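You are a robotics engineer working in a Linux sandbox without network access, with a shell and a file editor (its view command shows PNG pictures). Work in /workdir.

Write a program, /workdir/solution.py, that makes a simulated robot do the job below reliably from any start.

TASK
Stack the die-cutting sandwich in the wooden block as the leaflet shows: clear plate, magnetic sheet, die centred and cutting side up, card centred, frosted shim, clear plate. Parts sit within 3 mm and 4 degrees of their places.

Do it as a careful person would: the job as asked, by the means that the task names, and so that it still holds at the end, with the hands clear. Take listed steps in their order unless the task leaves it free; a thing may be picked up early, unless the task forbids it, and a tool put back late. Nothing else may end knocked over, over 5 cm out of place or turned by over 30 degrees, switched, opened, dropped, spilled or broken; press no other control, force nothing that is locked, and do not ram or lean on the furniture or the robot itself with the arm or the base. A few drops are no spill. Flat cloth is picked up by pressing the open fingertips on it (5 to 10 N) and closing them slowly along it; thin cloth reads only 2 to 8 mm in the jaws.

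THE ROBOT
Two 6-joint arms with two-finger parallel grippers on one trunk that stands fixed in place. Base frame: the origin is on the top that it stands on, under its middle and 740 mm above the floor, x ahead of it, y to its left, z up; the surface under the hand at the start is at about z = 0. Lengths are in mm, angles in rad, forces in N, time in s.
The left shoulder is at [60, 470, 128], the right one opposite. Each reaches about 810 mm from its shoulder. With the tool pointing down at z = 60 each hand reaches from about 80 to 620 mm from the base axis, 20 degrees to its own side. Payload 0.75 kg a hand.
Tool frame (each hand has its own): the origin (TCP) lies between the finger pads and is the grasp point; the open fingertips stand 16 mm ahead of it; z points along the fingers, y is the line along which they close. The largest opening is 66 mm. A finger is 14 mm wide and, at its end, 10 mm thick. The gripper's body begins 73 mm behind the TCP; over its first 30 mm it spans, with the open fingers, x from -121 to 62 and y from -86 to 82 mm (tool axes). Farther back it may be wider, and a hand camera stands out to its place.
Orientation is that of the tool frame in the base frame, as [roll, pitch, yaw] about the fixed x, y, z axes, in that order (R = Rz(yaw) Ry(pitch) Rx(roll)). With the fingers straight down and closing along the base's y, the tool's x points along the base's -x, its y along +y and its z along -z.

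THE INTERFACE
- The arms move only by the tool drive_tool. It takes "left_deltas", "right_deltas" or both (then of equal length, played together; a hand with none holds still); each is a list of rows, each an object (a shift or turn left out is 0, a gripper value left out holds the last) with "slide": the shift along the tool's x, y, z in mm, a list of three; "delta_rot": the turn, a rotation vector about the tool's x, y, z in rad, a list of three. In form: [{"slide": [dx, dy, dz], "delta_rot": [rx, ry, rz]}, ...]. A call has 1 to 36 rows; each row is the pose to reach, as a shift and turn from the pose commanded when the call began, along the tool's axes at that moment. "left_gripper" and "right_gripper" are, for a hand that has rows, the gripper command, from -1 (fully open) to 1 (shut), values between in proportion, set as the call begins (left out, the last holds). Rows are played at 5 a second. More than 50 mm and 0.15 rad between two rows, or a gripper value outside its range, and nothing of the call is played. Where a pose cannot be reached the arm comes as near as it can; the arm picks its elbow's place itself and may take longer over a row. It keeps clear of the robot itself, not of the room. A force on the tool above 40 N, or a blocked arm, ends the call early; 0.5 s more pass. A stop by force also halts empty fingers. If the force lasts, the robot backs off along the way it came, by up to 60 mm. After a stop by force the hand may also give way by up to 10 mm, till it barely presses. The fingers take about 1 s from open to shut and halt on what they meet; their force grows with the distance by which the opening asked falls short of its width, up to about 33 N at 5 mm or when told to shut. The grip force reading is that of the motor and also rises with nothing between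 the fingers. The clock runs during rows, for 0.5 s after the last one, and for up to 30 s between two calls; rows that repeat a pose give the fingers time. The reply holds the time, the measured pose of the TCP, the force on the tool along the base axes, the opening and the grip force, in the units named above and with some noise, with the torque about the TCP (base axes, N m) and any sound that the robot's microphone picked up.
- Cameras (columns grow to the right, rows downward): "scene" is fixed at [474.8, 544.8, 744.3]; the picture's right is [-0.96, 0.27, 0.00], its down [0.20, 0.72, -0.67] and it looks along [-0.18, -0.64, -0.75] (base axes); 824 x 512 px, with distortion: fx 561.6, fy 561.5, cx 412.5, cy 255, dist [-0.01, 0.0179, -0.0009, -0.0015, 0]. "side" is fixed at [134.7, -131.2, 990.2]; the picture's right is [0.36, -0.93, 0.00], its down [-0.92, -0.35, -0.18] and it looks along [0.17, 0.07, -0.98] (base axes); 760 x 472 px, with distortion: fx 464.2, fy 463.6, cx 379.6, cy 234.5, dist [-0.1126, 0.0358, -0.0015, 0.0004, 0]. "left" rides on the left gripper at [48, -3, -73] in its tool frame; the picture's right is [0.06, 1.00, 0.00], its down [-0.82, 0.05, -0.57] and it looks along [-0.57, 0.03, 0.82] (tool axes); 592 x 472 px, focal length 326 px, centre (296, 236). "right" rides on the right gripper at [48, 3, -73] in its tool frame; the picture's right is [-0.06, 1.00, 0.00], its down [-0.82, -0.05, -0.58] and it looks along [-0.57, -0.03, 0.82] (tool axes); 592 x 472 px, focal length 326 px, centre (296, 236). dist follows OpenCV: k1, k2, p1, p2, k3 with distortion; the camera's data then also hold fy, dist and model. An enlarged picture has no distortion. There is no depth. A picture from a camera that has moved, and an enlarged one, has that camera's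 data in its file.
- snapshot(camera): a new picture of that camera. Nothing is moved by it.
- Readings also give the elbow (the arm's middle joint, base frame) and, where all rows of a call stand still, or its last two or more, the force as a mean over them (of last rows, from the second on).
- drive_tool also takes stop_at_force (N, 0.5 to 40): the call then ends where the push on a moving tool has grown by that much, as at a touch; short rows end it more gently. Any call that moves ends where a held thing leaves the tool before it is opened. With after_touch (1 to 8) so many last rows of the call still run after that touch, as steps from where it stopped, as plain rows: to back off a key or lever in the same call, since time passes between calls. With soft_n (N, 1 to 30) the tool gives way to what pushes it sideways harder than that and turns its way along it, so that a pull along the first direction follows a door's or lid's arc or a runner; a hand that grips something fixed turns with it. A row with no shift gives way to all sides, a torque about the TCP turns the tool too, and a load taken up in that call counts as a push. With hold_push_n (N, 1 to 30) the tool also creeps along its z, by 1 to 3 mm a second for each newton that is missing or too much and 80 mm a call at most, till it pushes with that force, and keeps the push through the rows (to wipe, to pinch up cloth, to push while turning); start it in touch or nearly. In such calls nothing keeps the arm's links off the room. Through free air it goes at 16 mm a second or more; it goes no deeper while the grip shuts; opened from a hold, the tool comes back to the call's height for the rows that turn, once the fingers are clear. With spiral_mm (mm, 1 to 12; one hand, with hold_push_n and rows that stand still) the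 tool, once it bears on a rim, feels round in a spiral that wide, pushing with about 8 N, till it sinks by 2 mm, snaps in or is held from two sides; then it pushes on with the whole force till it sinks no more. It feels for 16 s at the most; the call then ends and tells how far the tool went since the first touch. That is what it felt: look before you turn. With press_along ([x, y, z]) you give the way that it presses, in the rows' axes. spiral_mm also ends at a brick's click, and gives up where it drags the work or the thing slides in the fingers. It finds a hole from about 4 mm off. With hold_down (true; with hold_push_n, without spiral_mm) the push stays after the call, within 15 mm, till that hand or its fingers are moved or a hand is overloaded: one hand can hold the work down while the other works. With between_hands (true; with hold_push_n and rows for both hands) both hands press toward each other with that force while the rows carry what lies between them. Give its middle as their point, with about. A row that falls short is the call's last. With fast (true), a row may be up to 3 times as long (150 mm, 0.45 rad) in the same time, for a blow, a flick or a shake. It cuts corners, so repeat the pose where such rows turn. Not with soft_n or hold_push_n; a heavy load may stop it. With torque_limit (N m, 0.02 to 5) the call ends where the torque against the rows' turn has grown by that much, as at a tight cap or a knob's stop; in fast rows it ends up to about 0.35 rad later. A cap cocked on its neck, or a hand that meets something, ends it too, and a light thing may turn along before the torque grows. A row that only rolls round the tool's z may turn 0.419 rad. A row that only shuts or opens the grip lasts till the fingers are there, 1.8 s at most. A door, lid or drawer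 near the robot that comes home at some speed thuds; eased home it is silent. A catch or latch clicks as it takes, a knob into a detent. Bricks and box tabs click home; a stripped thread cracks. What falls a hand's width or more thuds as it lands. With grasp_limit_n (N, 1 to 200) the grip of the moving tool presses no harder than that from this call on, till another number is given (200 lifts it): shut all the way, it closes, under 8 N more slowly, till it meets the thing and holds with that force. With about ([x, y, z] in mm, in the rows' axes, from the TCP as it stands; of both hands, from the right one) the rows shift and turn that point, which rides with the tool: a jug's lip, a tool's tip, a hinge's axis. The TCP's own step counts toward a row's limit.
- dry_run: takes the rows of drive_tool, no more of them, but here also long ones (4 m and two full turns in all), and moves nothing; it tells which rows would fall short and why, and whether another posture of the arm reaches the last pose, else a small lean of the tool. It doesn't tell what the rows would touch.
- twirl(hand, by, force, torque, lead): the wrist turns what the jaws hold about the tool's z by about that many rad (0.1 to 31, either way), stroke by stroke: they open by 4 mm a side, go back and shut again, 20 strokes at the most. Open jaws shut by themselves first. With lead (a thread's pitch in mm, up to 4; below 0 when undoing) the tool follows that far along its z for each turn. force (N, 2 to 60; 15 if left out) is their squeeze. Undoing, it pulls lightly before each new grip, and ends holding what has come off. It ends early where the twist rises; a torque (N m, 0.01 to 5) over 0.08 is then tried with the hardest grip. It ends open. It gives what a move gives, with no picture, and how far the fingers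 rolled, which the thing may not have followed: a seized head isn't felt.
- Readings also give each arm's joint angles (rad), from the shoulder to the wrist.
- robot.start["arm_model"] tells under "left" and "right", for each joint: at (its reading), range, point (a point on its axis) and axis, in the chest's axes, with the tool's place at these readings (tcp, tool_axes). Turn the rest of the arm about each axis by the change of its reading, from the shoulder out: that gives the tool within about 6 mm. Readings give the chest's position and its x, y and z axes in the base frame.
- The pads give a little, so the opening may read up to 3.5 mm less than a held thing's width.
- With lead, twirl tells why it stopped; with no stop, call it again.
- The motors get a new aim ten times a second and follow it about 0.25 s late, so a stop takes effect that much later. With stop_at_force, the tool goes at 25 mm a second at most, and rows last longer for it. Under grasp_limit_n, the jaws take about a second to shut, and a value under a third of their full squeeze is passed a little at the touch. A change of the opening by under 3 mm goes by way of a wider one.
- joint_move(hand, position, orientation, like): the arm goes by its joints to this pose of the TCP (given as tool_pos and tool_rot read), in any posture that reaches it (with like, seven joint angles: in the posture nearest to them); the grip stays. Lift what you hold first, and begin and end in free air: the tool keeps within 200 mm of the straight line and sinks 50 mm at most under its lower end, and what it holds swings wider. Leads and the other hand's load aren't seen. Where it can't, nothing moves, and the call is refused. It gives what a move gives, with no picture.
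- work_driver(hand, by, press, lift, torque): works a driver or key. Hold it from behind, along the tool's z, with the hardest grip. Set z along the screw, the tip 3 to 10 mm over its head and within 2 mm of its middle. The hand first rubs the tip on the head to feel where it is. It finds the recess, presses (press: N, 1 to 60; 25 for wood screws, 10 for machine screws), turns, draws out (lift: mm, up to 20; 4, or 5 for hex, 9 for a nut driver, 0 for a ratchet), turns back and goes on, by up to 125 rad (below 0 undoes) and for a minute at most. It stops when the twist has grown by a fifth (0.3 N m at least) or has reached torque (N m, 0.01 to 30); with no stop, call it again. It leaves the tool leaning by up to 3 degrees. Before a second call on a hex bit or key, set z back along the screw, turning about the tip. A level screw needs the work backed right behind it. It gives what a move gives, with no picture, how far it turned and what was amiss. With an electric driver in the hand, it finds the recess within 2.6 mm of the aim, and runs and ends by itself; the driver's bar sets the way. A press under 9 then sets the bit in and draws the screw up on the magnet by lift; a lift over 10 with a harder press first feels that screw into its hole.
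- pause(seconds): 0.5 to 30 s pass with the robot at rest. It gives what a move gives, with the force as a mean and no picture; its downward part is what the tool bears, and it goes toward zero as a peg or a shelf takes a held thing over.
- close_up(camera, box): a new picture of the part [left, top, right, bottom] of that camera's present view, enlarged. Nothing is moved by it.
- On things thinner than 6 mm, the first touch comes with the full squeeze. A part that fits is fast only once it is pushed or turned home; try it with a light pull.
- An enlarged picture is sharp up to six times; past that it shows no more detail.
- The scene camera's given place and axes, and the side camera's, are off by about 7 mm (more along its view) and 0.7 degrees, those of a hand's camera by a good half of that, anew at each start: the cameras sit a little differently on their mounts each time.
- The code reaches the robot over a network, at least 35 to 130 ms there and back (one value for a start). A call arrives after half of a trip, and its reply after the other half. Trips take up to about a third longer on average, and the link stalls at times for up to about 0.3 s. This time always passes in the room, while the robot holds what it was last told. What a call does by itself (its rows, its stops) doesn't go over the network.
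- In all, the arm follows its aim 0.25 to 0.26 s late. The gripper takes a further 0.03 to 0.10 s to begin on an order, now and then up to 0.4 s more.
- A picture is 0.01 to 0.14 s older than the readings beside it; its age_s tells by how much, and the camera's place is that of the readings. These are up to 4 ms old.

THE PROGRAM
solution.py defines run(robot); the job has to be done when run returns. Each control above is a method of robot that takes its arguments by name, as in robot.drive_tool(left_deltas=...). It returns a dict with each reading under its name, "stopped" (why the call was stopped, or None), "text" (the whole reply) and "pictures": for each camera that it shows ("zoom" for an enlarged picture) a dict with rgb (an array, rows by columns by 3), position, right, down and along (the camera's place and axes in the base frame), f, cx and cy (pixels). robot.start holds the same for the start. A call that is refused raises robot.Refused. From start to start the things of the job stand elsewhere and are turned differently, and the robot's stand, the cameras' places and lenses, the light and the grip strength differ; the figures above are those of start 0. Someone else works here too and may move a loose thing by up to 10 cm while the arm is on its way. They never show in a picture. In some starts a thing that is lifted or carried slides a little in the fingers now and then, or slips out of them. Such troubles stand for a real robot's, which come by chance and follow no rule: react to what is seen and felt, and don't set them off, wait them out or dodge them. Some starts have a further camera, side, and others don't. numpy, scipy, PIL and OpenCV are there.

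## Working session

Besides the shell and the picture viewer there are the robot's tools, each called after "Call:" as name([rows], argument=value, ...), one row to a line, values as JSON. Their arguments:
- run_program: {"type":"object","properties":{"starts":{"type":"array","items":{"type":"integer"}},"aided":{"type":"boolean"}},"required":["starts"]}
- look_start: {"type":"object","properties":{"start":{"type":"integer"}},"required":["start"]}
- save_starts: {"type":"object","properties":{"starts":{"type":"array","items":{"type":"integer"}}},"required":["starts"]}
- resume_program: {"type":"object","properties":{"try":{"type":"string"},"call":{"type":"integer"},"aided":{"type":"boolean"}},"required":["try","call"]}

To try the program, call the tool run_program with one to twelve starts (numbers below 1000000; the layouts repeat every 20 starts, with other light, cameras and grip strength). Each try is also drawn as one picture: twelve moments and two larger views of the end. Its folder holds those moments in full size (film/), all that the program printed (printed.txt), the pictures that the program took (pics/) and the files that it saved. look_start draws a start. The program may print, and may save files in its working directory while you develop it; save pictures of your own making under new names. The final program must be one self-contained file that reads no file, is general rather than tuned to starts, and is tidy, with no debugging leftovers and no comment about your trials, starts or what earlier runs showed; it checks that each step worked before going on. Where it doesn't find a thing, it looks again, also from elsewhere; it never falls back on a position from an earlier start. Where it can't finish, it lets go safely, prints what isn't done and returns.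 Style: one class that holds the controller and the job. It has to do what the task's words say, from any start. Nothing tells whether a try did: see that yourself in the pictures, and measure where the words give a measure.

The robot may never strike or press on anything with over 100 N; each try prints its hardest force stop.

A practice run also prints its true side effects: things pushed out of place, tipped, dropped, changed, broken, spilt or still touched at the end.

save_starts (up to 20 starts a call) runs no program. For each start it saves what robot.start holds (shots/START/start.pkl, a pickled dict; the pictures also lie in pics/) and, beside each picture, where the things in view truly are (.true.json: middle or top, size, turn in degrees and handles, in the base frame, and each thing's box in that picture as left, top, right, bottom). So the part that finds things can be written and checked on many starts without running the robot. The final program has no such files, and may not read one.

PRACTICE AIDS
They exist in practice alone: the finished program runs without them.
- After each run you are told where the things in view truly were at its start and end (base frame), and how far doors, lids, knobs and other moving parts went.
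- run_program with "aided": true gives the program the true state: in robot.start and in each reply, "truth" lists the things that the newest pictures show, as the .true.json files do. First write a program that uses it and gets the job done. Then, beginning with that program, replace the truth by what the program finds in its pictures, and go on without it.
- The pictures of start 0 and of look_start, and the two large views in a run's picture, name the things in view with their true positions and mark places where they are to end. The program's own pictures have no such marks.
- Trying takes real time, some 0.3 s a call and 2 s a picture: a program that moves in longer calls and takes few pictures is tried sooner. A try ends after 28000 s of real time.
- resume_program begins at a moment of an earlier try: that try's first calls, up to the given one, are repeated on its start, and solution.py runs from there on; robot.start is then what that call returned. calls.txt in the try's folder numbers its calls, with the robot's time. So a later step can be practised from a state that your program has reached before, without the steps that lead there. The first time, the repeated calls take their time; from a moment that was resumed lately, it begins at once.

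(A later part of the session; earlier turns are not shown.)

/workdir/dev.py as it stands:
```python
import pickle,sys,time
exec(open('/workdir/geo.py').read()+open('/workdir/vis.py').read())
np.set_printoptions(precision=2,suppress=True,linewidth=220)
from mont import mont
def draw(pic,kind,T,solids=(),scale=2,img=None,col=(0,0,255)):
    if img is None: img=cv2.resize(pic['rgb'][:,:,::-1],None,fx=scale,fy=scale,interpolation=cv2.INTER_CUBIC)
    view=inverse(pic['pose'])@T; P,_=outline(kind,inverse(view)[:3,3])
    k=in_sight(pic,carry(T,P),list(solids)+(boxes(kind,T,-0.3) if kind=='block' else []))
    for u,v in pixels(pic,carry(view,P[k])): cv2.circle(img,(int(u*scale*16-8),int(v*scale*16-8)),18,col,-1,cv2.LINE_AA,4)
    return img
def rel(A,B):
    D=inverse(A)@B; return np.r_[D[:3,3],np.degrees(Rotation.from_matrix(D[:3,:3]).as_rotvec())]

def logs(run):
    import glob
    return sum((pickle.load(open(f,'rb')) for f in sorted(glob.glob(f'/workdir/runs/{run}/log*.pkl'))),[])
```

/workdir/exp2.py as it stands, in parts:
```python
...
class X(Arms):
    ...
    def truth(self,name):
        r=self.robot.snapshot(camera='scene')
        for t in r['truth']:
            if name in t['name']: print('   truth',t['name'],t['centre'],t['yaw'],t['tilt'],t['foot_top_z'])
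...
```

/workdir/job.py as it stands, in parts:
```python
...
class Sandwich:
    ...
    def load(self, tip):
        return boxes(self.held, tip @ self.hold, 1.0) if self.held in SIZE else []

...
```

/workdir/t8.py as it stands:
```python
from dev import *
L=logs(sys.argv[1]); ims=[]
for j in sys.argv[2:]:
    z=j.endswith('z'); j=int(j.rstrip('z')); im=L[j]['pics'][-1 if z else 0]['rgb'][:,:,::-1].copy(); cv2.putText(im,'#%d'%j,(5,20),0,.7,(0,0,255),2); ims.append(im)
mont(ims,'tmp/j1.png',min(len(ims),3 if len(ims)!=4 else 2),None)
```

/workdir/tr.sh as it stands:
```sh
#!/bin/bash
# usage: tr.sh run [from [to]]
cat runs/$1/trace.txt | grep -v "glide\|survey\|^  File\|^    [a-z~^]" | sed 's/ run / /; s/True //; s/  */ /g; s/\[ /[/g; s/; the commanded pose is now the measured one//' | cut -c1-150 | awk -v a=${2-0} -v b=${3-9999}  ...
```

View /workdir/tmp/j1.png

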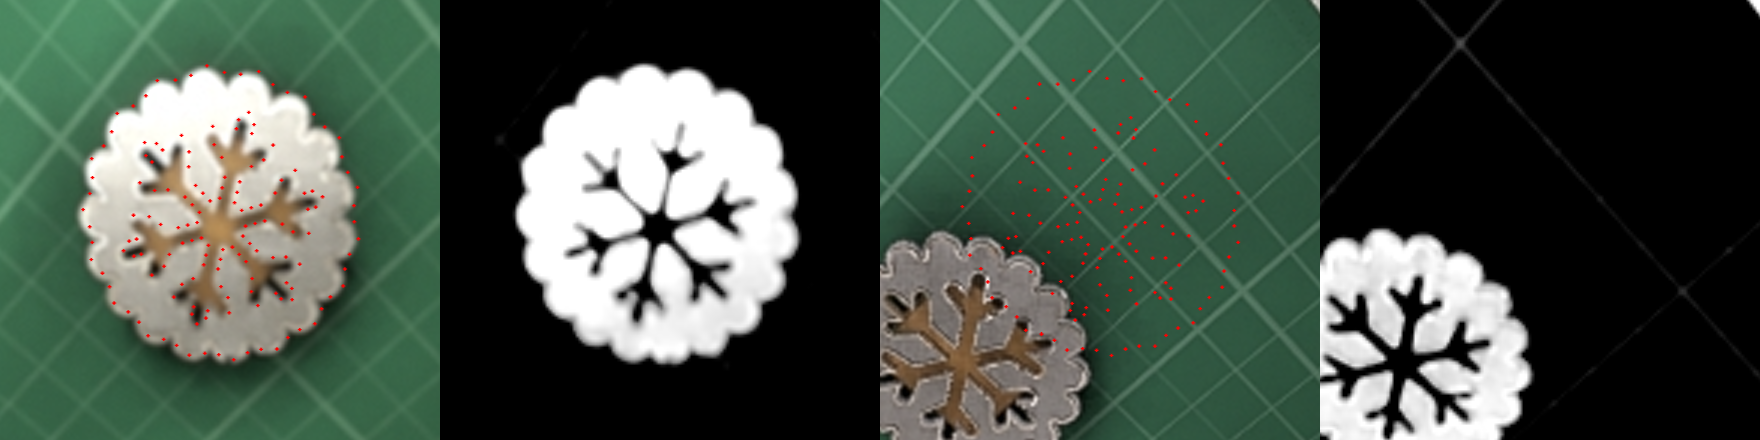

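```bash
cd /workdir && ./tr.sh 033_start4 225 345 | grep -v "align\|jaws\|settle" | head -75
```

```text
225 look #22 c114 place carry_over [0.16 0.15 0.15] [-1.66 -1.13 -4.42] tip [-107.2 40.96 52.89] gap 39.4
225 held [0.07 -0.03 0. -0. 0. 0.17] 0.98 39.4
228 look #23 c116 place sight_in [-0.2 0.01 0.13] [-1.7 -1.16 -4.42] tip [-105.45 35.58 44.87] gap 39.4
228 held [-0.03 0.02 -0. 0. 0. 0.08] 0.99 39.4
228 block [-0.94 -3.67 -0.12 0. -0. 0. ] 0.25
230 rise [-107.65 36.8 59.53] 39.4
234 look #24 c119 locate view False [-0.2 0.01 0.13] [-1.7 -1.16 -4.42] tip [-161.47 58.66 98.12] gap 39.4
234 recognise block [-93.64 36.15 -1.21] [0.12 -0.98 -18.16] 0.82
238 look #25 c121 place carry_over [0.35 -0.13 0.16] [-1.59 -1.24 -4.37] tip [-99.43 40.23 58.66] gap 39.4
238 held [0.05 -0.1 -0. -0. -0. 0. ] 0.99 39.4
246 look #26 c125 place sight_in [-0.29 -0.36 0.69] [-1.51 -1.32 -4.42] tip [-93.69 34.89 46.08] gap 39.4
246 held [-0.03 0.07 0. 0. -0. 0.05] 0.99 39.4
246 block [-0.1 0.11 -0. -0. 0. 0. ] 0.8
250 look #27 c130 place sight_in [0.07 -0.33 0.8 ] [-1.53 -1.28 -4.49] tip [-93.95 35.43 35.7 ] gap 39.4
250 held [-0.04 0.02 0. -0. -0. -0.08] 0.99 39.4
250 block [-0.24 0.11 -0. 0. -0. -0. ] 0.8
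 >> 134 drive_tool die (0.0 0.0) z [46.0, 50.0] yaw 0 tilt 2
254 gate die [-0.51 -0.47 0.12] [-0.07 0.05 0.03]
 >> 135 drive_tool sheet (-0.6 -1.3) z [36.0, 40.0] yaw 0 tilt 1
 >> 135 drive_tool die (-1.2 -2.5) z [38.0, 41.0] yaw -1 tilt 1
 >> 135 drive_tool plate (-0.9 -0.3) z [33.0, 38.0] yaw 0 tilt 1
257 rise [-94.76 35.8 48.73] 48.7
261 look #28 c137 locate view [-0.5 0.21 -0.07] [-2.11 -1.21 -4.23] tip [-149.8 57.41 95.91] gap 65.4
261 recognise die [-96.25 34.96 28.75] [0.13 -0.98 -18.36] 0.91
261 OFFSET die [1.34 1.78 -0. -0. -0. -0.47] False
261 plan die 11.56 left [0. 0. -0.19] [0.13 0.5 ] -15.0 12 0.0
263 look #29 c139 pick hover [-0.21 -0.42 0.52] [-1.84 -1.25 -4.37] tip [-102.48 39.59 60.9 ] gap 53.8
268 look #30 c142 step pick [-0.65 -0.37 0.55] [-1.79 -1.45 -4.36] tip [-96.88 35.1 41.13] gap 53.8
268 hover die [-96.28 34.85 28.75] 0.96
 >> 145 drive_tool sheet (-0.6 -1.3) z [35.0, 39.0] yaw 0 tilt 1
 >> 146 drive_tool sheet (-0.9 -0.3) z [36.0, 39.0] yaw 0 tilt 1
 >> 146 drive_tool die (-1.6 -1.6) z [38.0, 40.0] yaw -1 tilt 1
 >> 146 drive_tool plate (0.0 0.0) z [33.0, 38.0] yaw 0 tilt 1
 >> 149 drive_tool sheet (-0.6 -1.3) z [36.0, 39.0] yaw 0 tilt 1
 >> 149 drive_tool die (-1.2 -2.5) z [38.0, 40.0] yaw -1 tilt 1
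 >> 151 drive_tool block (262.0, 97.0, 29.0, -19.0, 1)
 >> 151 drive_tool sheet (-1.3 0.6) z [36.0, 39.0] yaw 0 tilt 1
 >> 151 drive_tool die (0.3 -0.9) z [38.0, 41.0] yaw 0 tilt 1
 >> 151 drive_tool plate (-0.9 -0.3) z [33.0, 38.0] yaw 0 tilt 1
279 shut die 39.7 [-1.23 0.3 0.7 ] 0
 >> 152 drive_tool block (261.0, 97.0, 29.0, -19.0, 1)
 >> 152 drive_tool sheet (-0.3 0.9) z [36.0, 40.0] yaw 0 tilt 1
281 rise [-96.07 35.94 57.03] 39.8
282 look #31 c154 place carry_over [-0.51 -0.13 0.41] [-1.78 -1.33 -4.29] tip [-98.16 40.02 59.85] gap 39.8
282 held [-2.12 0.43 -0. 0. 0. 1.35] 0.98 39.8
290 look #32 c158 place sight_in [-0.49 -0.45 0.59] [-1.84 -1.38 -4.37] tip [-95.59 36.65 54.81] gap 39.8
290 held [-0.03 0.01 0. -0. 0. -0.08] 0.99 39.8
290 block [-0.21 -1.05 -0. -0. 0. 0. ] 0.82
 >> 162 drive_tool die (0.0 0.0) z [45.0, 48.0] yaw 0 tilt 1
 >> 163 drive_tool die (-0.3 0.9) z [44.0, 47.0] yaw 0 tilt 1
295 look #33 c164 place sight_in [-0.62 -0.18 0.54] [-1.76 -1.44 -4.43] tip [-95.9 36.75 35.69] gap 39.8
295 held [-0.17 0.1 -0. 0. -0. 0.19] 0.98 39.8
295 block [0.1 -0.18 0. -0. 0. 0. ] 0.67
 >> 165 drive_tool die (0.0 0.0) z [42.0, 45.0] yaw 0 tilt 1
 >> 166 drive_tool die (0.9 0.3) z [42.0, 45.0] yaw 0 tilt 1
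 >> 167 drive_tool die (1.3 -0.6) z [40.0, 43.0] yaw 0 tilt 1
 >> 168 drive_tool block (262.0, 99.0, 29.0, -20.0, 1)
 >> 168 drive_tool sheet (-0.3 0.9) z [36.0, 40.0] yaw 0 tilt 1
 >> 168 drive_tool die (1.0 -2.8) z [39.0, 42.0] yaw 1 tilt 1
 >> 168 drive_tool plate (-0.3 0.9) z [33.0, 38.0] yaw 0 tilt 1
 >> 169 drive_tool sheet (-0.3 0.9) z [35.0, 39.0] yaw 0 tilt 1
 >> 169 drive_tool die (0.1 -3.2) z [38.0, 41.0] yaw 1 tilt 1
300 gate die [-0.12 0.93 0.6 ] [-0.05 -0.26 -0.37]
 >> 170 drive_tool sheet (-0.3 0.9) z [36.0, 40.0] yaw 0 tilt 1
 >> 170 drive_tool die (0.1 -3.2) z [38.0, 41.0] yaw 1 tilt 1
303 rise [-95.85 35.9 49.88] 48.9
304 look #34 c172 locate view [-0.46 0.33 0.05] [-1.98 -1.23 -4.26] tip [-149.18 54.97 95.65] gap 65.6
304 recognise die [-94.54 34.1 28.78] [0.12 -0.98 -17.9 ] 0.91
304 OFFSET die [-0.74 3.2 -0. -0. -0. 0.46] False
304 plan die 11.56 left [0. 0. -0.19] [0.13 0.49] -15.0 12 0.0
308 look #35 c174 pick hover [-0.32 -0.07 0.24] [-1.79 -1.29 -4.35] tip [-100.51 38.3 60.2 ] gap 53.8
310 look #36 c176 step pick [-0.56 -0.42 0.51] [-1.81 -1.39 -4.34] tip [-96.28 33.42 41.28] gap 53.8
310 hover die [-94.57 34. 28.78] 0.98
 >> 179 drive_tool sheet (-0.3 0.9) z [36.0, 39.0] yaw 0 tilt 1
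 >> 182 drive_tool sheet (-0.3 0.9) z [36.0, 39.0] yaw 0 tilt 1
```

```bash
cd /workdir && ./tr.sh 033_start12 160 440 | grep -v "align\|jaws\|settle\|rise\|options\|look" | head -90
```

```text
160 held [-0.01 -0.11 0. -0. -0. 0.05] 0.96 39.7
160 block [3.73 0.79 0. 0. 0. 0.01] 0.7
164 held [0. 0. 0. -0. 0. 0.] 0.97 39.7
164 block [-0.26 -0.08 0. 0. 0. -0. ] 0.57
168 gate die [1.6 0.17 0.69] [-0.4 0.1 -0.06]
171 held [0. 0.03 0. -0. -0. -0.01] 0.95 39.7
174 held [0. -0. 0. -0. -0. -0.] 0.97 39.7
174 block [0.28 0.04 0. 0. 0. -0. ] 0.66
178 held [0.01 -0.02 0. 0. 0. -0.01] 0.96 39.7
178 block [-0.47 0.1 0. 0. 0. 0. ] 0.54
183 gate die [0.07 -1.02 0.48] [-0.39 -0.14 -0.04]
 >> 125 drive_tool sheet (0.0 1.0) z [38.0, 39.0] yaw 0 tilt 0
 >> 125 drive_tool die (2.1 3.0) z [39.0, 41.0] yaw 0 tilt 0
190 recognise die [-85.29 -8.9 30. ] [0. 0. -87.14] 0.9
190 OFFSET die [2.39 3.01 -0. 0. 0. -0.18] False
190 plan die 7.63 left [0. 0. 0.] [0. 0.] -105.0 12 0.0
197 hover die [-86.37 -8.22 30. ] 0.94
 >> 135 drive_tool sheet (0.0 1.0) z [38.0, 39.0] yaw 0 tilt 0
 >> 135 drive_tool plate (1.0 -0.0) z [35.0, 38.0] yaw 0 tilt 0
 >> 142 drive_tool sheet (0.0 0.0) z [38.0, 39.0] yaw 0 tilt 0
 >> 142 drive_tool die (3.0 1.9) z [39.0, 41.0] yaw 0 tilt 0
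 >> 142 drive_tool plate (0.0 0.0) z [35.0, 38.0] yaw 0 tilt 0
210 shut die 39.7 [0.16 0.62 -0.07] 0.0
 >> 143 drive_tool sheet (0.0 0.0) z [38.0, 39.0] yaw 0 tilt 0
 >> 143 drive_tool plate (-0.0 -1.0) z [35.0, 38.0] yaw 0 tilt 0
213 held [-0.31 -0.82 0. -0. -0. 0.26] 0.96 39.7
216 held [0.01 0.1 -0. -0. 0. -0.04] 0.99 39.7
216 block [-0.86 -0.2 0. 0. 0. -0. ] 0.71
 >> 152 drive_tool die (0.0 0.0) z [45.0, 47.0] yaw 1 tilt 0
221 held [0.01 -0.04 0. 0. 0. 0.08] 0.96 39.7
221 block [0.8 -0.34 0. 0. 0. 0. ] 0.55
 >> 154 drive_tool die (1.0 -0.0) z [43.0, 45.0] yaw 1 tilt 0
 >> 155 drive_tool die (1.0 -0.0) z [42.0, 44.0] yaw 1 tilt 0
 >> 156 drive_tool die (2.0 -0.0) z [41.0, 44.0] yaw 1 tilt 0
 >> 157 drive_tool block (177.0, 65.0, 31.0, -89.0, 0)
 >> 157 drive_tool sheet (0.0 1.0) z [38.0, 39.0] yaw 0 tilt 0
 >> 157 drive_tool die (6.0 -0.1) z [40.0, 42.0] yaw 1 tilt 0
 >> 157 drive_tool plate (0.0 0.0) z [35.0, 38.0] yaw 0 tilt 0
 >> 158 drive_tool die (4.0 -0.1) z [40.0, 42.0] yaw 1 tilt 0
226 gate die [0.54 -1.23 0.64] [0.13 0.16 -0.13]
229 held [-0. -0.07 0. 0. 0. -0.03] 0.94 39.7
232 held [0.01 0. 0. 0. -0. -0.02] 0.96 39.7
232 block [0.72 4.31 0. 0. 0. 0. ] 0.64
 >> 167 drive_tool die (2.0 -0.0) z [46.0, 49.0] yaw 1 tilt 0
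 >> 168 drive_tool die (2.0 1.0) z [45.0, 48.0] yaw 1 tilt 0
237 held [-0.02 0.01 0. -0. -0. 0.1 ] 0.96 39.7
237 block [-0.13 0.26 0. 0. 0. -0. ] 0.71
 >> 170 drive_tool die (1.0 1.0) z [43.0, 45.0] yaw 1 tilt 0
 >> 171 drive_tool block (177.0, 66.0, 31.0, -89.0, 0)
 >> 171 drive_tool sheet (0.0 1.0) z [38.0, 39.0] yaw 0 tilt 0
 >> 171 drive_tool die (1.0 1.0) z [40.0, 43.0] yaw 1 tilt 1
 >> 172 drive_tool die (0.0 0.0) z [40.0, 42.0] yaw 1 tilt 0
240 gate die [0.68 -2.29 -0.09] [-0.58 -0.12 -0.43]
243 held [0.02 -0.01 0. -0. 0. -0. ] 0.96 39.7
245 held [-0.01 0.06 0. -0. -0. -0.03] 0.95 39.7
245 block [-0.03 0.92 0. 0. 0. 0. ] 0.65
 >> 181 drive_tool die (1.0 1.0) z [46.0, 49.0] yaw 1 tilt 1
 >> 182 drive_tool die (1.0 1.0) z [45.0, 48.0] yaw 1 tilt 1
251 held [-0. -0.07 0. -0. 0. 0.13] 0.97 39.7
251 block [-0.22 -0.04 0. 0. 0. -0. ] 0.7
 >> 184 drive_tool die (1.0 1.0) z [42.0, 45.0] yaw 1 tilt 1
 >> 185 drive_tool die (1.0 1.0) z [41.0, 44.0] yaw 1 tilt 1
 >> 186 drive_tool block (178.0, 68.0, 31.0, -89.0, 0)
 >> 186 drive_tool sheet (-1.0 0.0) z [38.0, 39.0] yaw 0 tilt 0
 >> 186 drive_tool die (3.0 -0.1) z [39.0, 43.0] yaw 1 tilt 2
 >> 186 drive_tool plate (-1.0 -1.0) z [35.0, 38.0] yaw 1 tilt 0
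 >> 187 drive_tool die (2.0 -1.0) z [39.0, 43.0] yaw 1 tilt 2
255 gate die [0.73 -1.84 -0.08] [-0.32 -0.04 -0.33]
258 held [0.14 0.34 0. 0. -0. 0.17] 0.97 39.7
260 held [0.02 0.25 -0. 0. 0. -0.22] 0.96 39.7
260 block [0.74 2.71 0. 0. 0. 0. ] 0.59
 >> 196 drive_tool die (1.0 1.0) z [46.0, 50.0] yaw 1 tilt 2
 >> 197 drive_tool die (0.0 0.0) z [44.0, 48.0] yaw 1 tilt 2
266 held [-0.05 -0.05 0. -0. 0. 0.37] 0.99 39.7
266 block [-0.15 0.5 0. 0. 0. -0. ] 0.69
 >> 199 drive_tool die (0.0 0.0) z [42.0, 46.0] yaw 1 tilt 2
 >> 200 drive_tool die (1.0 -0.0) z [41.0, 45.0] yaw 1 tilt 2
 >> 201 drive_tool sheet (0.0 0.0) z [38.0, 39.0] yaw 1 tilt 0
 >> 201 drive_tool die (0.0 0.0) z [39.0, 45.0] yaw 1 tilt 4
 >> 201 drive_tool plate (0.0 0.0) z [35.0, 38.0] yaw 0 tilt 0
 >> 203 drive_tool sheet (0.0 0.0) z [38.0, 39.0] yaw 1 tilt 0
 >> 203 drive_tool die (-1.0 -1.0) z [39.0, 45.0] yaw 1 tilt 4
 >> 203 drive_tool plate (0.0 0.0) z [35.0, 38.0] yaw 0 tilt 0
271 gate die [0.52 -0.56 -0.08] [-0.32 -0.03 -0.46]
 >> 204 drive_tool sheet (0.0 0.0) z [38.0, 39.0] yaw 1 tilt 0
 >> 204 drive_tool die (-1.0 -1.0) z [39.0, 41.0] yaw 1 tilt 0
 >> 204 drive_tool plate (0.0 0.0) z [35.0, 38.0] yaw 0 tilt 0
277 recognise die [-87.99 1.08 30. ] [0. 0. -86.74] 0.88
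277 OFFSET die [0.11 -0.2 0. 0. 0. 0.18] True
277 plan card 0.14 left [-3.8 0. 0. ] [0. 0.] 180.0 12 6.5
```

```bash
cd /workdir && cat runs/033_start12/trace.txt | sed 's/ run / /; s/True //; s/  */ /g; s/\[ /[/g' | cut -c1-150 | awk -v a=213 -v b=241 '{ if ($1+0>0) t=$1+0; if (t>=a && t<=b) print }' | grep -v "held\|align"; python - <<'P'
import pickle
_,T=pickle.load(open('/workdir/runs/033_start12/truth.pkl','rb'))
for n,call,t,things,*_ in T:
    if 153<=n<=160: print(n,t,[(th['name'].split()[-1],th['centre'],th['yaw']) for th in things if th['name'].split()[-1] in('block','die')])
P
```

```text
213 look #28 c145 place carry_over False [-3.05 -13.36 1.49] [-2.87 1.94 2.12] tip [-89.01 -3.21 57.92] gap 39.7
216 look #29 c147 place sight_in False [-3.05 -13.36 1.49] [-2.87 1.94 2.12] tip [-86.62 -7.75 53.33] gap 39.7
216 block [-0.86 -0.2 0. 0. 0. -0. ] 0.71
216 glide [-1.28 0.52 -21.69] [0.1 -0.04 -0.13] [8.17 -8.38 -2.16 -5.93 -0.24 8.98]
217 glide [-0.68 0.32 -16.09] [0.1 -0.04 -0.13] [7.68 -10.1 -1.66 -6. 0.93 7.88]
218 glide [-0.48 0.12 -11.29] [0.1 -0.04 -0.13] [7.69 -10.32 -0.6 -6.06 0.09 7.74]
219 glide [0.32 -0.58 -8.09] [0.1 -0.04 -0.13] [7.3 -8.36 -3.93 -6.11 1.4 6.45]
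220 glide [0.4 -0.48 -6.99] [0.11 0.02 -0.13] [1.98 -6.51 -5.24 -5.24 1.35 5.4 ]
 >> 152 drive_tool die (0.0 0.0) z [45.0, 47.0] yaw 1 tilt 0
221 glide [0.43 -0.57 -4. ] [-0.2 -0.09 -0.06] [2.61 -11.55 -3.68 -5.19 -0.96 6.31]
221 look #30 c153 place sight_in [-2.22 -12.94 1.44] [-3.32 1.71 2.37] tip [-87.53 -6.29 35.59] gap 39.7
221 block [0.8 -0.34 0. 0. 0. 0. ] 0.55
221 glide [0.42 -1.31 -3.96] [0.24 0.13 -0.19] [2.61 -11.55 -3.68 -5.19 -0.96 6.31]
 >> 154 drive_tool die (1.0 -0.0) z [43.0, 45.0] yaw 1 tilt 0
222 glide [0.32 -1. -2.56] [0.3 0.13 -0.13] [2.89 -9.74 -4.38 -5.72 -1.15 7.83]
 >> 155 drive_tool die (1.0 -0.0) z [42.0, 44.0] yaw 1 tilt 0
223 glide [0.32 -0.4 -1.26] [0.3 0.13 -0.13] [2.27 -10.56 -3.04 -5.77 -1.68 7.48]
 >> 156 drive_tool die (2.0 -0.0) z [41.0, 44.0] yaw 1 tilt 0
224 glide [0.11 0.17 -1.05] [0.55 0.19 -0.13] [2.96 -7.07 -4.56 -6.14 0.82 7.93]
 >> 157 drive_tool block (177.0, 65.0, 31.0, -89.0, 0)
 >> 157 drive_tool sheet (0.0 1.0) z [38.0, 39.0] yaw 0 tilt 0
 >> 157 drive_tool die (6.0 -0.1) z [40.0, 42.0] yaw 1 tilt 0
 >> 157 drive_tool plate (0.0 0.0) z [35.0, 38.0] yaw 0 tilt 0
225 glide [0.11 0.27 0.35] [0.55 0.19 -0.13] [2.61 -8.17 -4.08 -6.14 1.45 7.86]
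 >> 158 drive_tool die (4.0 -0.1) z [40.0, 42.0] yaw 1 tilt 0
226 settle [-87.62 -6.36 31. ]
226 gate die [0.54 -1.23 0.64] [0.13 0.16 -0.13]
228 rise [-86.56 -7.96 61.4 ] 39.7
229 look #31 c161 place carry_over False [-2.22 -12.94 1.44] [-3.32 1.71 2.37] tip [-89.51 -2.17 63.59] gap 39.7
232 look #32 c163 place sight_in False [-2.22 -12.94 1.44] [-3.32 1.71 2.37] tip [-87.83 -7.31 53.11] gap 39.7
232 block [0.72 4.31 0. 0. 0. 0. ] 0.64
232 glide [1.63 4. -21.47] [-0.01 0.03 0.22] [5.83 -6.36 -5.44 -4.71 0.22 9.08]
233 glide [1.1 1.99 -15.87] [-0.11 0.15 -0.07] [-7.29 -7.59 -5.9 -2.03 1.04 4.29]
234 glide [1.09 1.63 -11.76] [0.02 0.18 -0.07] [-6.41 -7.32 -3. -2.24 0.12 4.9 ]
235 glide [1.19 0.53 -8.56] [0.02 0.18 -0.07] [-6.91 -6.5 -3.66 -2.25 -0. 5.45]
 >> 167 drive_tool die (2.0 -0.0) z [46.0, 49.0] yaw 1 tilt 0
236 glide [1.12 0.62 -6.17] [-0.01 0.07 -0.06] [-5.27 -8.71 -2.41 -4.08 0. 7.22]
 >> 168 drive_tool die (2.0 1.0) z [45.0, 48.0] yaw 1 tilt 0
237 glide [0.03 0.23 -5.07] [-0.01 0.05 -0.29] [-4.18 -9.05 -1.61 -4.14 -0.51 6.09]
237 look #33 c169 place sight_in False [-2.22 -12.94 1.44] [-3.32 1.71 2.37] tip [-86.31 -3.5 36.7 ] gap 39.7
237 block [-0.13 0.26 0. 0. 0. -0. ] 0.71
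237 glide [-0.11 0.46 -5.07] [-0.01 0.05 -0.45] [-4.18 -9.05 -1.61 -4.14 -0.51 6.09]
 >> 170 drive_tool die (1.0 1.0) z [43.0, 45.0] yaw 1 tilt 0
238 glide [0.09 -0.14 -2.97] [-0.01 0.05 -0.45] [0.28 -7.61 -2.32 -4.13 -1.25 6.11]
 >> 171 drive_tool block (177.0, 66.0, 31.0, -89.0, 0)
 >> 171 drive_tool sheet (0.0 1.0) z [38.0, 39.0] yaw 0 tilt 0
 >> 171 drive_tool die (1.0 1.0) z [40.0, 43.0] yaw 1 tilt 1
239 glide [0.19 -0.8 -0.08] [-0.19 0.04 -0.33] [0.12 -9.47 -4.78 -3.25 0.05 7.39]
 >> 172 drive_tool die (0.0 0.0) z [40.0, 42.0] yaw 1 tilt 0
240 settle [-87.11 -0.76 31.72]
240 gate die [0.68 -2.29 -0.09] [-0.58 -0.12 -0.43]
153 None [('block', [177.0, 61.0, 31.0], -89.0), ('die', [177.0, 61.0, 46.0], -88.0)]
154 222.2 [('block', [177.0, 61.0, 31.0], -89.0), ('die', [177.0, 60.0, 44.0], -88.0)]
155 223.2 [('block', [177.0, 61.0, 31.0], -89.0), ('die', [177.0, 60.0, 43.0], -88.0)]
156 224.2 [('block', [177.0, 61.0, 31.0], -89.0), ('die', [177.0, 59.0, 43.0], -88.0)]
157 225.1 [('block', [177.0, 65.0, 31.0], -89.0), ('die', [177.0, 59.0, 41.0], -88.0)]
158 226.0 [('block', [177.0, 65.0, 31.0], -89.0), ('die', [177.0, 61.0, 41.0], -88.0)]
159 228.0 [('block', [177.0, 65.0, 31.0], -89.0), ('die', [177.0, 59.0, 71.0], -88.0)]
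160 228.9 [('block', [177.0, 65.0, 31.0], -89.0), ('die', [174.0, 65.0, 73.0], -89.0)]
```

```bash
cd /workdir && cat > t25.py <<'P'
import pickle,glob,sys,numpy as np
# die just before and after each release over the block
for run in sorted(sum((glob.glob('/workdir/runs/'+a) for a in sys.argv[1:]),[])):
    try: _,T=pickle.load(open(run+'/truth.pkl','rb'))
    except Exception: continue
    rows=[]
    for n,call,t,things,lg,rg in T:
        d={th['name'].split()[-1]:th for th in things}
        if 'die' in d and 'block' in d and lg is not None:
            a=np.radians(d['block']['yaw']); v=np.subtract(d['die']['centre'],d['block']['centre'])
            rows.append((n,min(lg,rg),round(v[0]*np.cos(a)+v[1]*np.sin(a),1),round(-v[0]*np.sin(a)+v[1]*np.cos(a),1),d['die']['foot_top_z'],d['die']['tilt'],d['block']['centre'][:2]))
    for a,b in zip(rows,rows[1:]):
        if abs(a[1]-39.6)<1.5 and b[1]>44 and abs(a[2])<15 and abs(a[3])<15: print(run[14:],a[0],'before',*a[2:],'after',*b[2:])
P
python t25.py '02[78]*' '033*'
```

```text
027_start10 170 before -1.0 -1.0 [39.0, 44.0] 5 [225.0, 70.0] after -1.0 -1.0 [39.0, 42.0] 0 [225.0, 70.0]
027_start2 156 before 1.1 -0.9 [39.0, 41.0] 0 [181.0, -30.0] after 1.1 -0.9 [39.0, 41.0] 0 [181.0, -30.0]
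028_start0 116 before 0.5 2.2 [45.0, 48.0] 1 [299.0, -50.0] after 1.0 0.2 [39.0, 41.0] 0 [299.0, -50.0]
028_start1 154 before -0.4 0.9 [45.0, 48.0] 1 [166.0, 107.0] after -1.8 1.4 [39.0, 41.0] 0 [166.0, 107.0]
028_start13 143 before -0.0 1.4 [42.0, 45.0] 1 [263.0, 64.0] after -0.0 1.4 [39.0, 42.0] 1 [263.0, 64.0]
033_start11 110 before 0.0 -1.0 [47.0, 50.0] 1 [221.0, 73.0] after 1.9 2.1 [39.0, 41.0] 0 [221.0, 73.0]
033_start11 151 before -0.0 0.0 [41.0, 44.0] 0 [221.0, 73.0] after -0.0 0.0 [39.0, 41.0] 0 [221.0, 73.0]
033_start12 124 before 0.0 0.0 [47.0, 50.0] 2 [177.0, 61.0] after 2.1 3.0 [39.0, 41.0] 0 [177.0, 61.0]
033_start12 203 before -1.0 -1.0 [39.0, 45.0] 4 [178.0, 68.0] after -1.0 -1.0 [39.0, 41.0] 0 [178.0, 68.0]
033_start17 108 before 0.2 1.0 [46.0, 48.0] 0 [269.0, 39.0] after -1.3 -1.8 [39.0, 41.0] 0 [269.0, 39.0]
033_start19 109 before -0.2 -3.2 [40.0, 43.0] 1 [225.0, 38.0] after -1.2 -3.4 [39.0, 41.0] 0 [225.0, 38.0]
033_start19 142 before 1.0 0.2 [39.0, 42.0] 1 [225.0, 38.0] after 1.0 0.2 [39.0, 41.0] 0 [225.0, 38.0]
033_start4 134 before 0.0 0.0 [46.0, 50.0] 2 [262.0, 98.0] after -1.2 -2.5 [38.0, 41.0] 1 [262.0, 98.0]
033_start4 169 before 0.1 -3.2 [38.0, 41.0] 1 [262.0, 99.0] after 0.1 -3.2 [38.0, 41.0] 1 [262.0, 99.0]
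033_start4 201 before -0.6 -1.3 [38.0, 41.0] 1 [264.0, 103.0] after -0.6 -1.3 [38.0, 41.0] 1 [264.0, 103.0]
033_start5 125 before 0.9 -1.1 [44.0, 47.0] 1 [202.0, 19.0] after 0.9 -1.1 [39.0, 41.0] 0 [202.0, 19.0]
033_start8 135 before -0.5 0.8 [46.0, 48.0] 1 [200.0, 84.0] after 0.3 1.4 [39.0, 41.0] 0 [200.0, 84.0]
```

```bash
cd /workdir && cat > t26.py <<'P'
import pickle,sys
_,T=pickle.load(open('/workdir/runs/%s/truth.pkl'%sys.argv[1],'rb')); S=pickle.load(open('/workdir/runs/%s/states.pkl'%sys.argv[1],'rb'))
for n,call,t,things,lg,rg in T:
    if int(sys.argv[2])<=n<=int(sys.argv[3]) and n in S:
        s=S[n]['state']; h=S[n]['hand']
        print(n,t,s[h+'_tool_pos'],s[h+'_force'],s[h+'_finger_gap'],*[(th['name'].split()[-1][:3],*[int(c) for c in th['centre'][:2]],[int(z) for z in th['foot_top_z']],int(th['yaw']),th['tilt']) for th in things if th['name'].split()[-1] in sys.argv[4:]])
P
python t26.py 033_start19 100 111 block die sheet; echo; python t26.py 033_start4 162 171 block die sheet; echo;  python t26.py 033_start12 152 159 block die sheet; python t26.py 033_start12 168 173 block die sheet; python t26.py 033_start12 183 188 block die sheet
```

```text
100 153.7 [231.8, 39.4, 64.2] [-0.2, 0.1, 2.1] 39.6 ('blo', 225, 38, [9, 52], 76, 0) ('she', 225, 37, [38, 39], -103, 0) ('die', 227, 36, [49, 52], -103, 1)
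101 154.7 [231.3, 39.8, 62.6] [0.6, -1.6, 2.3] 39.6 ('blo', 225, 38, [9, 52], 76, 0) ('she', 225, 37, [38, 39], -103, 0) ('die', 227, 37, [47, 50], -103, 1)
102 155.7 [231.4, 39.4, 61.5] [1.0, -0.7, 2.1] 39.6 ('blo', 225, 38, [9, 52], 76, 0) ('she', 225, 37, [38, 39], -103, 0) ('die', 227, 37, [46, 49], -103, 1)
103 156.7 [231.3, 39.5, 61.3] [0.3, -0.6, 2.0] 39.6 ('blo', 225, 38, [9, 52], 76, 0) ('she', 225, 37, [38, 39], -103, 0) ('die', 227, 37, [46, 49], -103, 1)
104 157.7 [231.7, 40.3, 57.7] [-1.0, 1.5, 1.0] 39.6 ('blo', 225, 38, [9, 52], 76, 0) ('she', 225, 37, [38, 39], -103, 0) ('die', 227, 37, [42, 45], -103, 1)
106 159.2 [232.1, 39.4, 57.0] [0.1, -0.6, 1.6] 39.6 ('blo', 225, 38, [9, 52], 76, 0) ('she', 225, 37, [38, 39], -103, 0) ('die', 228, 37, [42, 45], -103, 1)
107 160.2 [232.3, 38.9, 56.5] [0.6, -1.6, 1.6] 39.6 ('blo', 225, 38, [9, 52], 76, 0) ('she', 225, 37, [38, 39], -103, 0) ('die', 228, 36, [41, 44], -103, 1)
108 161.1 [232.2, 38.8, 55.9] [0.9, 0.7, 1.0] 39.6 ('blo', 225, 38, [9, 52], 76, 0) ('she', 225, 37, [38, 39], -103, 0) ('die', 228, 36, [41, 44], -103, 1)
109 161.9 [231.9, 39.5, 56.0] [0.3, -0.5, 0.0] 39.6 ('blo', 225, 38, [9, 52], 76, 0) ('she', 225, 37, [38, 39], -103, 0) ('die', 228, 37, [40, 43], -103, 1)
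110 164.3 [231.9, 39.6, 74.8] [0.5, -0.4, -3.2] 48.7 ('blo', 225, 38, [9, 52], 76, 0) ('she', 225, 37, [38, 39], -103, 0) ('die', 228, 36, [39, 41], -103, 0)
111 168.1 [239.8, 94.8, 120.2] [2.3, -6.8, -0.4] 65.4 ('blo', 225, 38, [9, 52], 76, 0) ('she', 225, 37, [38, 39], -103, 0) ('die', 228, 36, [39, 41], -103, 0)

162 294.1 [266.1, 101.4, 60.8] [-1.3, 2.1, 1.2] 39.8 ('blo', 261, 97, [6, 53], -19, 1) ('she', 261, 98, [36, 40], -19, 1) ('die', 261, 97, [45, 48], 161, 1)
163 295.1 [265.9, 101.7, 60.1] [-0.3, 1.5, 1.4] 39.8 ('blo', 261, 97, [6, 53], -19, 1) ('she', 261, 98, [36, 40], -19, 1) ('die', 261, 98, [44, 47], 161, 1)
165 296.7 [266.2, 101.3, 57.3] [-0.5, 2.4, 0.8] 39.8 ('blo', 261, 97, [6, 53], -19, 1) ('she', 261, 98, [36, 40], -19, 1) ('die', 261, 97, [42, 45], 161, 1)
166 297.7 [266.7, 100.8, 57.1] [0.1, 0.2, 1.5] 39.8 ('blo', 261, 97, [6, 53], -19, 1) ('she', 261, 98, [36, 40], -19, 1) ('die', 262, 97, [42, 45], 161, 1)
167 298.7 [266.8, 99.9, 56.0] [-0.1, 0.1, 2.2] 39.8 ('blo', 261, 97, [6, 53], -19, 1) ('she', 261, 98, [36, 40], -19, 1) ('die', 262, 96, [40, 43], 161, 1)
168 299.7 [266.8, 100.0, 55.1] [-0.4, -1.1, 1.9] 39.7 ('blo', 262, 99, [6, 53], -20, 1) ('she', 262, 100, [36, 40], -20, 1) ('die', 262, 96, [39, 42], 161, 1)
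169 300.5 [266.3, 99.7, 54.6] [0.8, -3.4, 1.0] 39.4 ('blo', 262, 99, [6, 53], -20, 1) ('she', 262, 100, [35, 39], -20, 1) ('die', 261, 96, [38, 41], 161, 1)
170 302.9 [265.9, 100.9, 74.3] [-0.2, -0.2, -3.5] 48.9 ('blo', 262, 99, [6, 53], -20, 1) ('she', 262, 100, [36, 40], -20, 1) ('die', 261, 96, [38, 41], 161, 1)
171 304.5 [214.0, 121.7, 120.4] [4.1, -5.9, -0.2] 65.6 ('blo', 262, 99, [6, 53], -20, 1) ('she', 262, 100, [36, 40], -20, 1) ('die', 261, 96, [38, 41], 161, 1)

152 220.8 [188.8, 65.6, 59.2] [0.3, 2.2, 2.0] 39.7 ('blo', 177, 61, [9, 52], -89, 0) ('she', 177, 61, [38, 39], -89, 0) ('die', 177, 61, [45, 47], -88, 0)
154 222.2 [188.9, 65.3, 57.8] [-0.8, 1.2, 1.4] 39.7 ('blo', 177, 61, [9, 52], -89, 0) ('she', 177, 61, [38, 39], -89, 0) ('die', 177, 60, [43, 45], -88, 0)
155 223.2 [188.9, 64.7, 56.5] [0.6, 1.5, 1.9] 39.7 ('blo', 177, 61, [9, 52], -89, 0) ('she', 177, 61, [38, 39], -89, 0) ('die', 177, 60, [42, 44], -88, 0)
156 224.2 [189.1, 64.2, 56.3] [1.5, -0.8, 1.4] 39.7 ('blo', 177, 61, [9, 52], -89, 0) ('she', 177, 61, [38, 39], -89, 0) ('die', 177, 59, [41, 44], -88, 0)
157 225.1 [189.1, 64.1, 54.9] [0.0, -0.7, 2.5] 39.7 ('blo', 177, 65, [9, 52], -89, 0) ('she', 178, 65, [38, 39], -89, 0) ('die', 177, 59, [40, 42], -88, 0)
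158 226.0 [188.7, 65.5, 54.6] [-0.3, 1.0, -0.2] 39.7 ('blo', 177, 65, [9, 52], -89, 0) ('she', 178, 65, [38, 39], -89, 0) ('die', 177, 61, [40, 42], -88, 0)
159 228.0 [189.7, 63.8, 85.0] [-0.4, -0.2, -3.3] 39.7 ('blo', 177, 65, [9, 52], -89, 0) ('she', 178, 65, [38, 39], -89, 0) ('die', 177, 59, [70, 73], -88, 0)
168 236.8 [190.1, 68.3, 60.3] [0.9, -1.8, 1.8] 39.7 ('blo', 177, 65, [9, 52], -89, 0) ('she', 178, 65, [38, 39], -89, 0) ('die', 178, 63, [45, 48], -88, 0)
170 238.2 [189.9, 68.9, 58.2] [0.1, -0.1, 2.7] 39.7 ('blo', 177, 65, [9, 52], -89, 0) ('she', 178, 65, [38, 39], -89, 0) ('die', 178, 64, [43, 45], -88, 0)
171 239.2 [189.8, 69.5, 55.3] [0.1, -0.5, 1.5] 39.7 ('blo', 177, 66, [9, 52], -89, 0) ('she', 178, 66, [38, 39], -89, 0) ('die', 178, 65, [40, 43], -88, 1)
172 239.9 [189.4, 70.9, 55.3] [-0.9, 2.5, 0.5] 39.7 ('blo', 177, 66, [9, 52], -89, 0) ('she', 178, 66, [38, 39], -89, 0) ('die', 177, 66, [40, 42], -88, 0)
173 241.9 [190.4, 68.8, 85.8] [-0.5, 0.2, -3.7] 39.7 ('blo', 177, 66, [9, 52], -89, 0) ('she', 178, 66, [38, 39], -89, 0) ('die', 178, 64, [70, 73], -88, 0)
184 252.1 [189.9, 70.4, 57.5] [0.0, 0.2, 2.2] 39.7 ('blo', 177, 66, [9, 52], -89, 0) ('she', 178, 66, [38, 39], -89, 0) ('die', 178, 65, [42, 45], -88, 1)
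185 253.1 [190.0, 69.7, 56.3] [1.8, -0.7, 2.5] 39.7 ('blo', 177, 66, [9, 52], -89, 0) ('she', 178, 66, [38, 39], -89, 0) ('die', 178, 65, [41, 44], -88, 1)
186 254.1 [189.5, 69.5, 55.2] [-0.1, -1.6, 2.5] 39.7 ('blo', 178, 68, [9, 52], -89, 0) ('she', 178, 69, [38, 39], -89, 0) ('die', 178, 65, [39, 43], -88, 2)
187 254.9 [189.1, 71.4, 55.3] [-0.9, 2.3, 0.9] 39.7 ('blo', 178, 68, [9, 52], -89, 0) ('she', 178, 69, [38, 39], -89, 0) ('die', 177, 66, [39, 43], -88, 2)
188 256.8 [189.8, 70.0, 85.6] [-1.1, -0.2, -3.3] 39.7 ('blo', 178, 68, [9, 52], -89, 0) ('she', 178, 69, [38, 39], -89, 0) ('die', 178, 65, [69, 74], -88, 2)
```

```bash
cd /workdir && python t26.py 033_start4 196 236 block die sheet panel | cut -c1-220 | awk 'NR%1==0' | sed 's/, /,/g' | head -40; grep -h "OFFSET\|veiled" runs/033_start4/trace.txt
```

```text
196 333.2 [270.9,102.8,59.8] [0.6,-0.2,1.1] 39.6 ('blo',263,103,[6,53],-22,1) ('she',264,103,[36,40],-22,1) ('die',262,101,[44,46],161,1) ('pan',429,12,[17,18],-92,0)
198 334.7 [271.6,102.9,57.7] [-0.6,-0.9,2.3] 39.6 ('blo',263,103,[6,53],-22,1) ('she',264,103,[36,40],-22,1) ('die',263,101,[42,44],161,1) ('pan',429,12,[17,18],-92,0)
199 335.7 [271.1,103.3,56.8] [0.5,-1.1,1.5] 39.6 ('blo',263,103,[6,53],-22,1) ('she',264,103,[36,40],-22,1) ('die',263,102,[41,43],161,1) ('pan',429,12,[17,18],-92,0)
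200 336.7 [270.9,103.7,55.3] [0.8,-0.2,2.8] 39.6 ('blo',264,103,[6,53],-22,1) ('she',264,104,[36,40],-22,1) ('die',263,102,[39,42],161,1) ('pan',429,12,[17,18],-92,0)
201 337.5 [271.4,103.6,54.7] [1.3,-2.3,0.3] 39.6 ('blo',264,103,[6,53],-22,1) ('she',264,104,[36,40],-22,1) ('die',263,102,[38,41],161,1) ('pan',429,12,[17,18],-92,0)
202 339.9 [270.5,105.0,74.1] [-0.5,-1.5,-3.4] 48.9 ('blo',264,103,[6,53],-22,1) ('she',264,104,[36,40],-22,1) ('die',263,102,[38,41],161,1) ('pan',429,12,[17,18],-92,0)
203 341.4 [217.0,130.4,122.0] [3.1,-4.3,-0.3] 65.5 ('blo',264,103,[6,53],-22,1) ('she',264,104,[36,40],-22,1) ('die',263,102,[38,41],161,1) ('pan',429,12,[17,18],-92,0)
205 345.8 [407.0,40.3,104.2] [-8.4,9.5,-2.3] 65.5 ('blo',264,103,[6,53],-22,1) ('she',264,104,[36,40],-22,1) ('die',263,102,[38,41],161,1) ('pan',429,12,[17,18],-92,0)
207 347.5 [426.5,25.1,75.9] [10.1,-11.5,0.1] 65.5 ('blo',264,103,[6,53],-22,1) ('she',264,104,[36,40],-22,1) ('die',263,102,[38,41],161,1) ('pan',429,12,[17,18],-92,0)
209 349.9 [429.8,25.7,44.6] [1.1,0.0,1.7] 65.5 ('blo',264,103,[6,53],-22,1) ('she',264,104,[36,40],-22,1) ('die',263,102,[38,41],161,1) ('pan',429,12,[17,18],-92,0)
211 351.2 [430.0,25.4,40.8] [0.5,-0.2,3.1] 65.5 ('blo',264,103,[6,53],-22,1) ('she',264,104,[36,40],-22,1) ('die',263,102,[38,41],161,1) ('pan',429,12,[17,18],-92,0)
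212 352.2 [430.6,24.8,35.0] [1.0,-0.5,3.2] 65.5 ('blo',264,103,[6,53],-22,1) ('she',264,104,[36,40],-22,1) ('die',263,102,[38,41],161,1) ('pan',429,12,[17,18],-92,0)
213 353.2 [429.7,24.3,30.0] [-1.6,1.9,1.4] 65.5 ('blo',264,103,[6,53],-22,1) ('she',264,104,[36,40],-22,1) ('die',263,102,[38,41],161,1) ('pan',429,12,[17,18],-92,0)
214 354.2 [429.3,24.3,28.0] [-2.5,2.9,2.0] 65.5 ('blo',264,103,[6,53],-22,1) ('she',264,104,[36,40],-22,1) ('die',263,102,[38,41],161,1) ('pan',429,12,[17,18],-92,0)
215 355.2 [428.9,25.0,25.3] [-6.2,4.9,0.3] 65.4 ('blo',264,103,[6,53],-22,1) ('she',264,104,[36,40],-22,1) ('die',263,102,[38,41],161,1) ('pan',429,12,[17,18],-92,0)
216 356.0 [429.3,24.7,25.3] [-1.2,-0.2,-0.4] 65.9 ('blo',264,103,[6,53],-22,1) ('she',264,104,[36,40],-22,1) ('die',263,102,[38,41],161,1) ('pan',429,12,[17,18],-92,0)
217 358.8 [429.4,24.6,25.4] [-0.4,1.0,-0.5] 51.0 ('blo',264,103,[6,53],-22,1) ('she',264,104,[36,40],-22,1) ('die',263,102,[38,41],161,1) ('pan',428,13,[17,18],-92,0)
218 361.2 [432.0,20.8,82.1] [-0.7,-0.6,-2.6] 51.0 ('blo',264,103,[6,53],-22,1) ('she',264,104,[36,40],-22,1) ('die',263,102,[38,41],161,1) ('pan',430,9,[74,75],-92,0)
219 364.8 [259.1,115.0,76.7] [3.1,-4.9,-1.0] 51.0 ('blo',264,103,[6,53],-22,1) ('she',264,104,[36,40],-22,1) ('die',263,102,[38,41],161,1) ('pan',261,107,[67,71],-23,2)
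221 367.3 [261.6,110.9,69.2] [0.6,-0.9,2.2] 51.0 ('blo',264,103,[6,53],-22,1) ('she',264,104,[36,40],-22,1) ('die',263,102,[38,41],161,1) ('pan',264,102,[61,64],-22,1)
222 369.7 [259.9,112.5,69.9] [-0.9,0.1,1.0] 51.0 ('blo',264,103,[6,53],-22,1) ('she',264,104,[36,40],-22,1) ('die',263,102,[38,41],161,1) ('pan',262,104,[61,64],-22,1)
223 372.1 [260.4,111.9,71.7] [0.4,-0.7,3.1] 51.0 ('blo',264,103,[6,53],-22,1) ('she',264,104,[36,40],-22,1) ('die',263,102,[38,41],161,1) ('pan',263,103,[63,66],-22,1)
225 373.5 [260.5,111.7,66.4] [-0.1,-0.7,2.5] 51.0 ('blo',264,103,[6,53],-22,1) ('she',264,104,[36,40],-22,1) ('die',263,102,[38,41],161,1) ('pan',263,103,[58,60],-22,1)
226 374.5 [260.8,111.5,63.4] [0.2,-1.0,1.2] 51.0 ('blo',264,103,[6,53],-22,1) ('she',264,104,[36,40],-22,1) ('die',263,102,[38,41],161,1) ('pan',263,103,[55,58],-22,1)
227 375.4 [260.7,111.8,61.9] [0.7,-1.7,2.7] 51.0 ('blo',264,103,[6,53],-22,1) ('she',264,104,[36,40],-22,1) ('die',263,102,[38,41],161,1) ('pan',263,103,[54,56],-22,1)
229 376.8 [260.7,111.9,59.3] [0.5,-0.2,2.1] 51.0 ('blo',264,103,[6,53],-22,1) ('she',264,104,[36,40],-22,1) ('die',263,102,[38,41],161,1) ('pan',263,103,[51,53],-22,1)
230 377.8 [260.7,111.6,58.5] [1.1,-0.1,0.8] 51.0 ('blo',264,103,[6,53],-22,1) ('she',264,104,[36,40],-22,1) ('die',263,102,[38,41],161,1) ('pan',263,103,[50,52],-22,1)
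231 378.8 [260.6,111.9,56.9] [-0.1,-1.2,1.9] 51.0 ('blo',264,103,[6,53],-22,1) ('she',264,104,[36,40],-22,1) ('die',263,102,[38,41],161,1) ('pan',263,103,[49,51],-22,1)
232 379.6 [261.0,111.9,56.7] [2.5,-1.1,0.6] 51.0 ('blo',264,103,[6,53],-22,1) ('she',264,104,[36,40],-22,1) ('die',263,102,[38,41],161,1) ('pan',263,103,[48,51],-22,1)
233 382.0 [261.2,113.7,75.5] [-0.2,0.8,-3.6] 59.0 ('blo',264,103,[6,53],-22,1) ('she',264,104,[36,40],-22,1) ('die',263,102,[38,41],161,1) ('pan',263,103,[40,42],-22,1)
234 383.4 [216.3,136.2,114.3] [0.4,0.7,-3.6] 65.9 ('blo',264,103,[6,53],-22,1) ('she',264,104,[36,40],-22,1) ('die',263,102,[38,41],161,1) ('pan',263,103,[40,42],-22,1)
236 387.6 [418.4,312.2,98.9] [-4.0,0.1,-0.4] 65.9 ('blo',264,103,[6,53],-22,1) ('she',264,104,[36,40],-22,1) ('die',263,102,[38,41],161,1) ('pan',263,103,[40,42],-22,1)
116 OFFSET lower plate [ 0.72  0.29 -0.    0.    0.   -0.33] True
196 OFFSET magnet [-0.42 -0.34  0.    0.    0.    0.28] True
261 OFFSET die [ 1.34  1.78 -0.   -0.   -0.   -0.47] False
304 OFFSET die [-0.74  3.2  -0.   -0.   -0.    0.46] False
341 OFFSET die [-0.13  1.21 -0.   -0.   -0.    2.94] True
383 OFFSET card [-0.18  0.19  0.    0.    0.   -0.23] True
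421 veiled card [0.13 0.04 0.25] 0.0
421 OFFSET shim [ 0.18  0.65  0.    0.    0.   -0.08] True
459 veiled card [1.19 1.33 1.41] 0.92
459 OFFSET upper plate [ 0.  0.  0. -0.  0. -0.] True
```

```bash
cd /workdir && python t26.py 033_start4 250 300 block die panel shim | sed 's/, /,/g' | cut -d' ' -f1,2,3,5- | awk '{k=$5 $6 $7; if (k!=l) print; l=k}' | cut -c1-200 | head -20; python - <<'P'
import pickle
_,T=pickle.load(open('/workdir/runs/033_start4/truth.pkl','rb'))
print(T[-1][3][0]); 
for th in T[-1][3]: print(th['name'],th['centre'],th['yaw'],th['tilt'],th['foot_top_z'])
P
python t8.py 033_start4 1 7 24 28 
```

```text
250 406.4 [261.1,113.3,81.5] 54.6 ('blo',264,103,[6,53],-22,1) ('die',263,102,[38,41],161,1) ('pan',263,103,[40,42],-22,1) ('shi',256,109,[72,74],-23,0)
293 454.4 [269.9,107.1,58.5] 55.0 ('blo',264,103,[6,53],-22,1) ('die',263,101,[38,41],161,1) ('pan',263,103,[40,42],-22,1) ('shi',264,103,[41,43],-22,1)
294 455.2 [270.9,107.0,57.8] 55.2 ('blo',264,103,[6,53],-22,1) ('die',261,98,[38,41],160,1) ('pan',265,103,[42,46],-20,2) ('shi',264,103,[41,45],-22,2)
295 457.6 [270.4,107.3,77.0] 63.0 ('blo',264,103,[6,53],-22,1) ('die',260,98,[39,42],160,1) ('pan',265,103,[41,44],-20,1) ('shi',264,103,[40,44],-22,1)
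{'name': 'lay-up block', 'centre': [264.0, 103.0, 30.0], 'size': [190.0, 84.0, 43.0], 'yaw': -22.0, 'tilt': 1, 'foot_top_z': [6.0, 53.0]}
lay-up block [264.0, 103.0, 30.0] -22.0 1 [6.0, 53.0]
narrow cutting plate [264.0, 103.0, 45.0] -22.0 1 [42.0, 48.0]
narrow magnetic sheet [263.0, 103.0, 38.0] -23.0 1 [36.0, 40.0]
snowflake die [260.0, 98.0, 40.0] 160.0 1 [39.0, 42.0]
card panel [265.0, 103.0, 43.0] -20.0 1 [41.0, 44.0]
narrow frosted shim [264.0, 103.0, 42.0] -22.0 1 [40.0, 44.0]
narrow cutting plate [263.0, 103.0, 35.0] -23.0 1 [33.0, 38.0]
```

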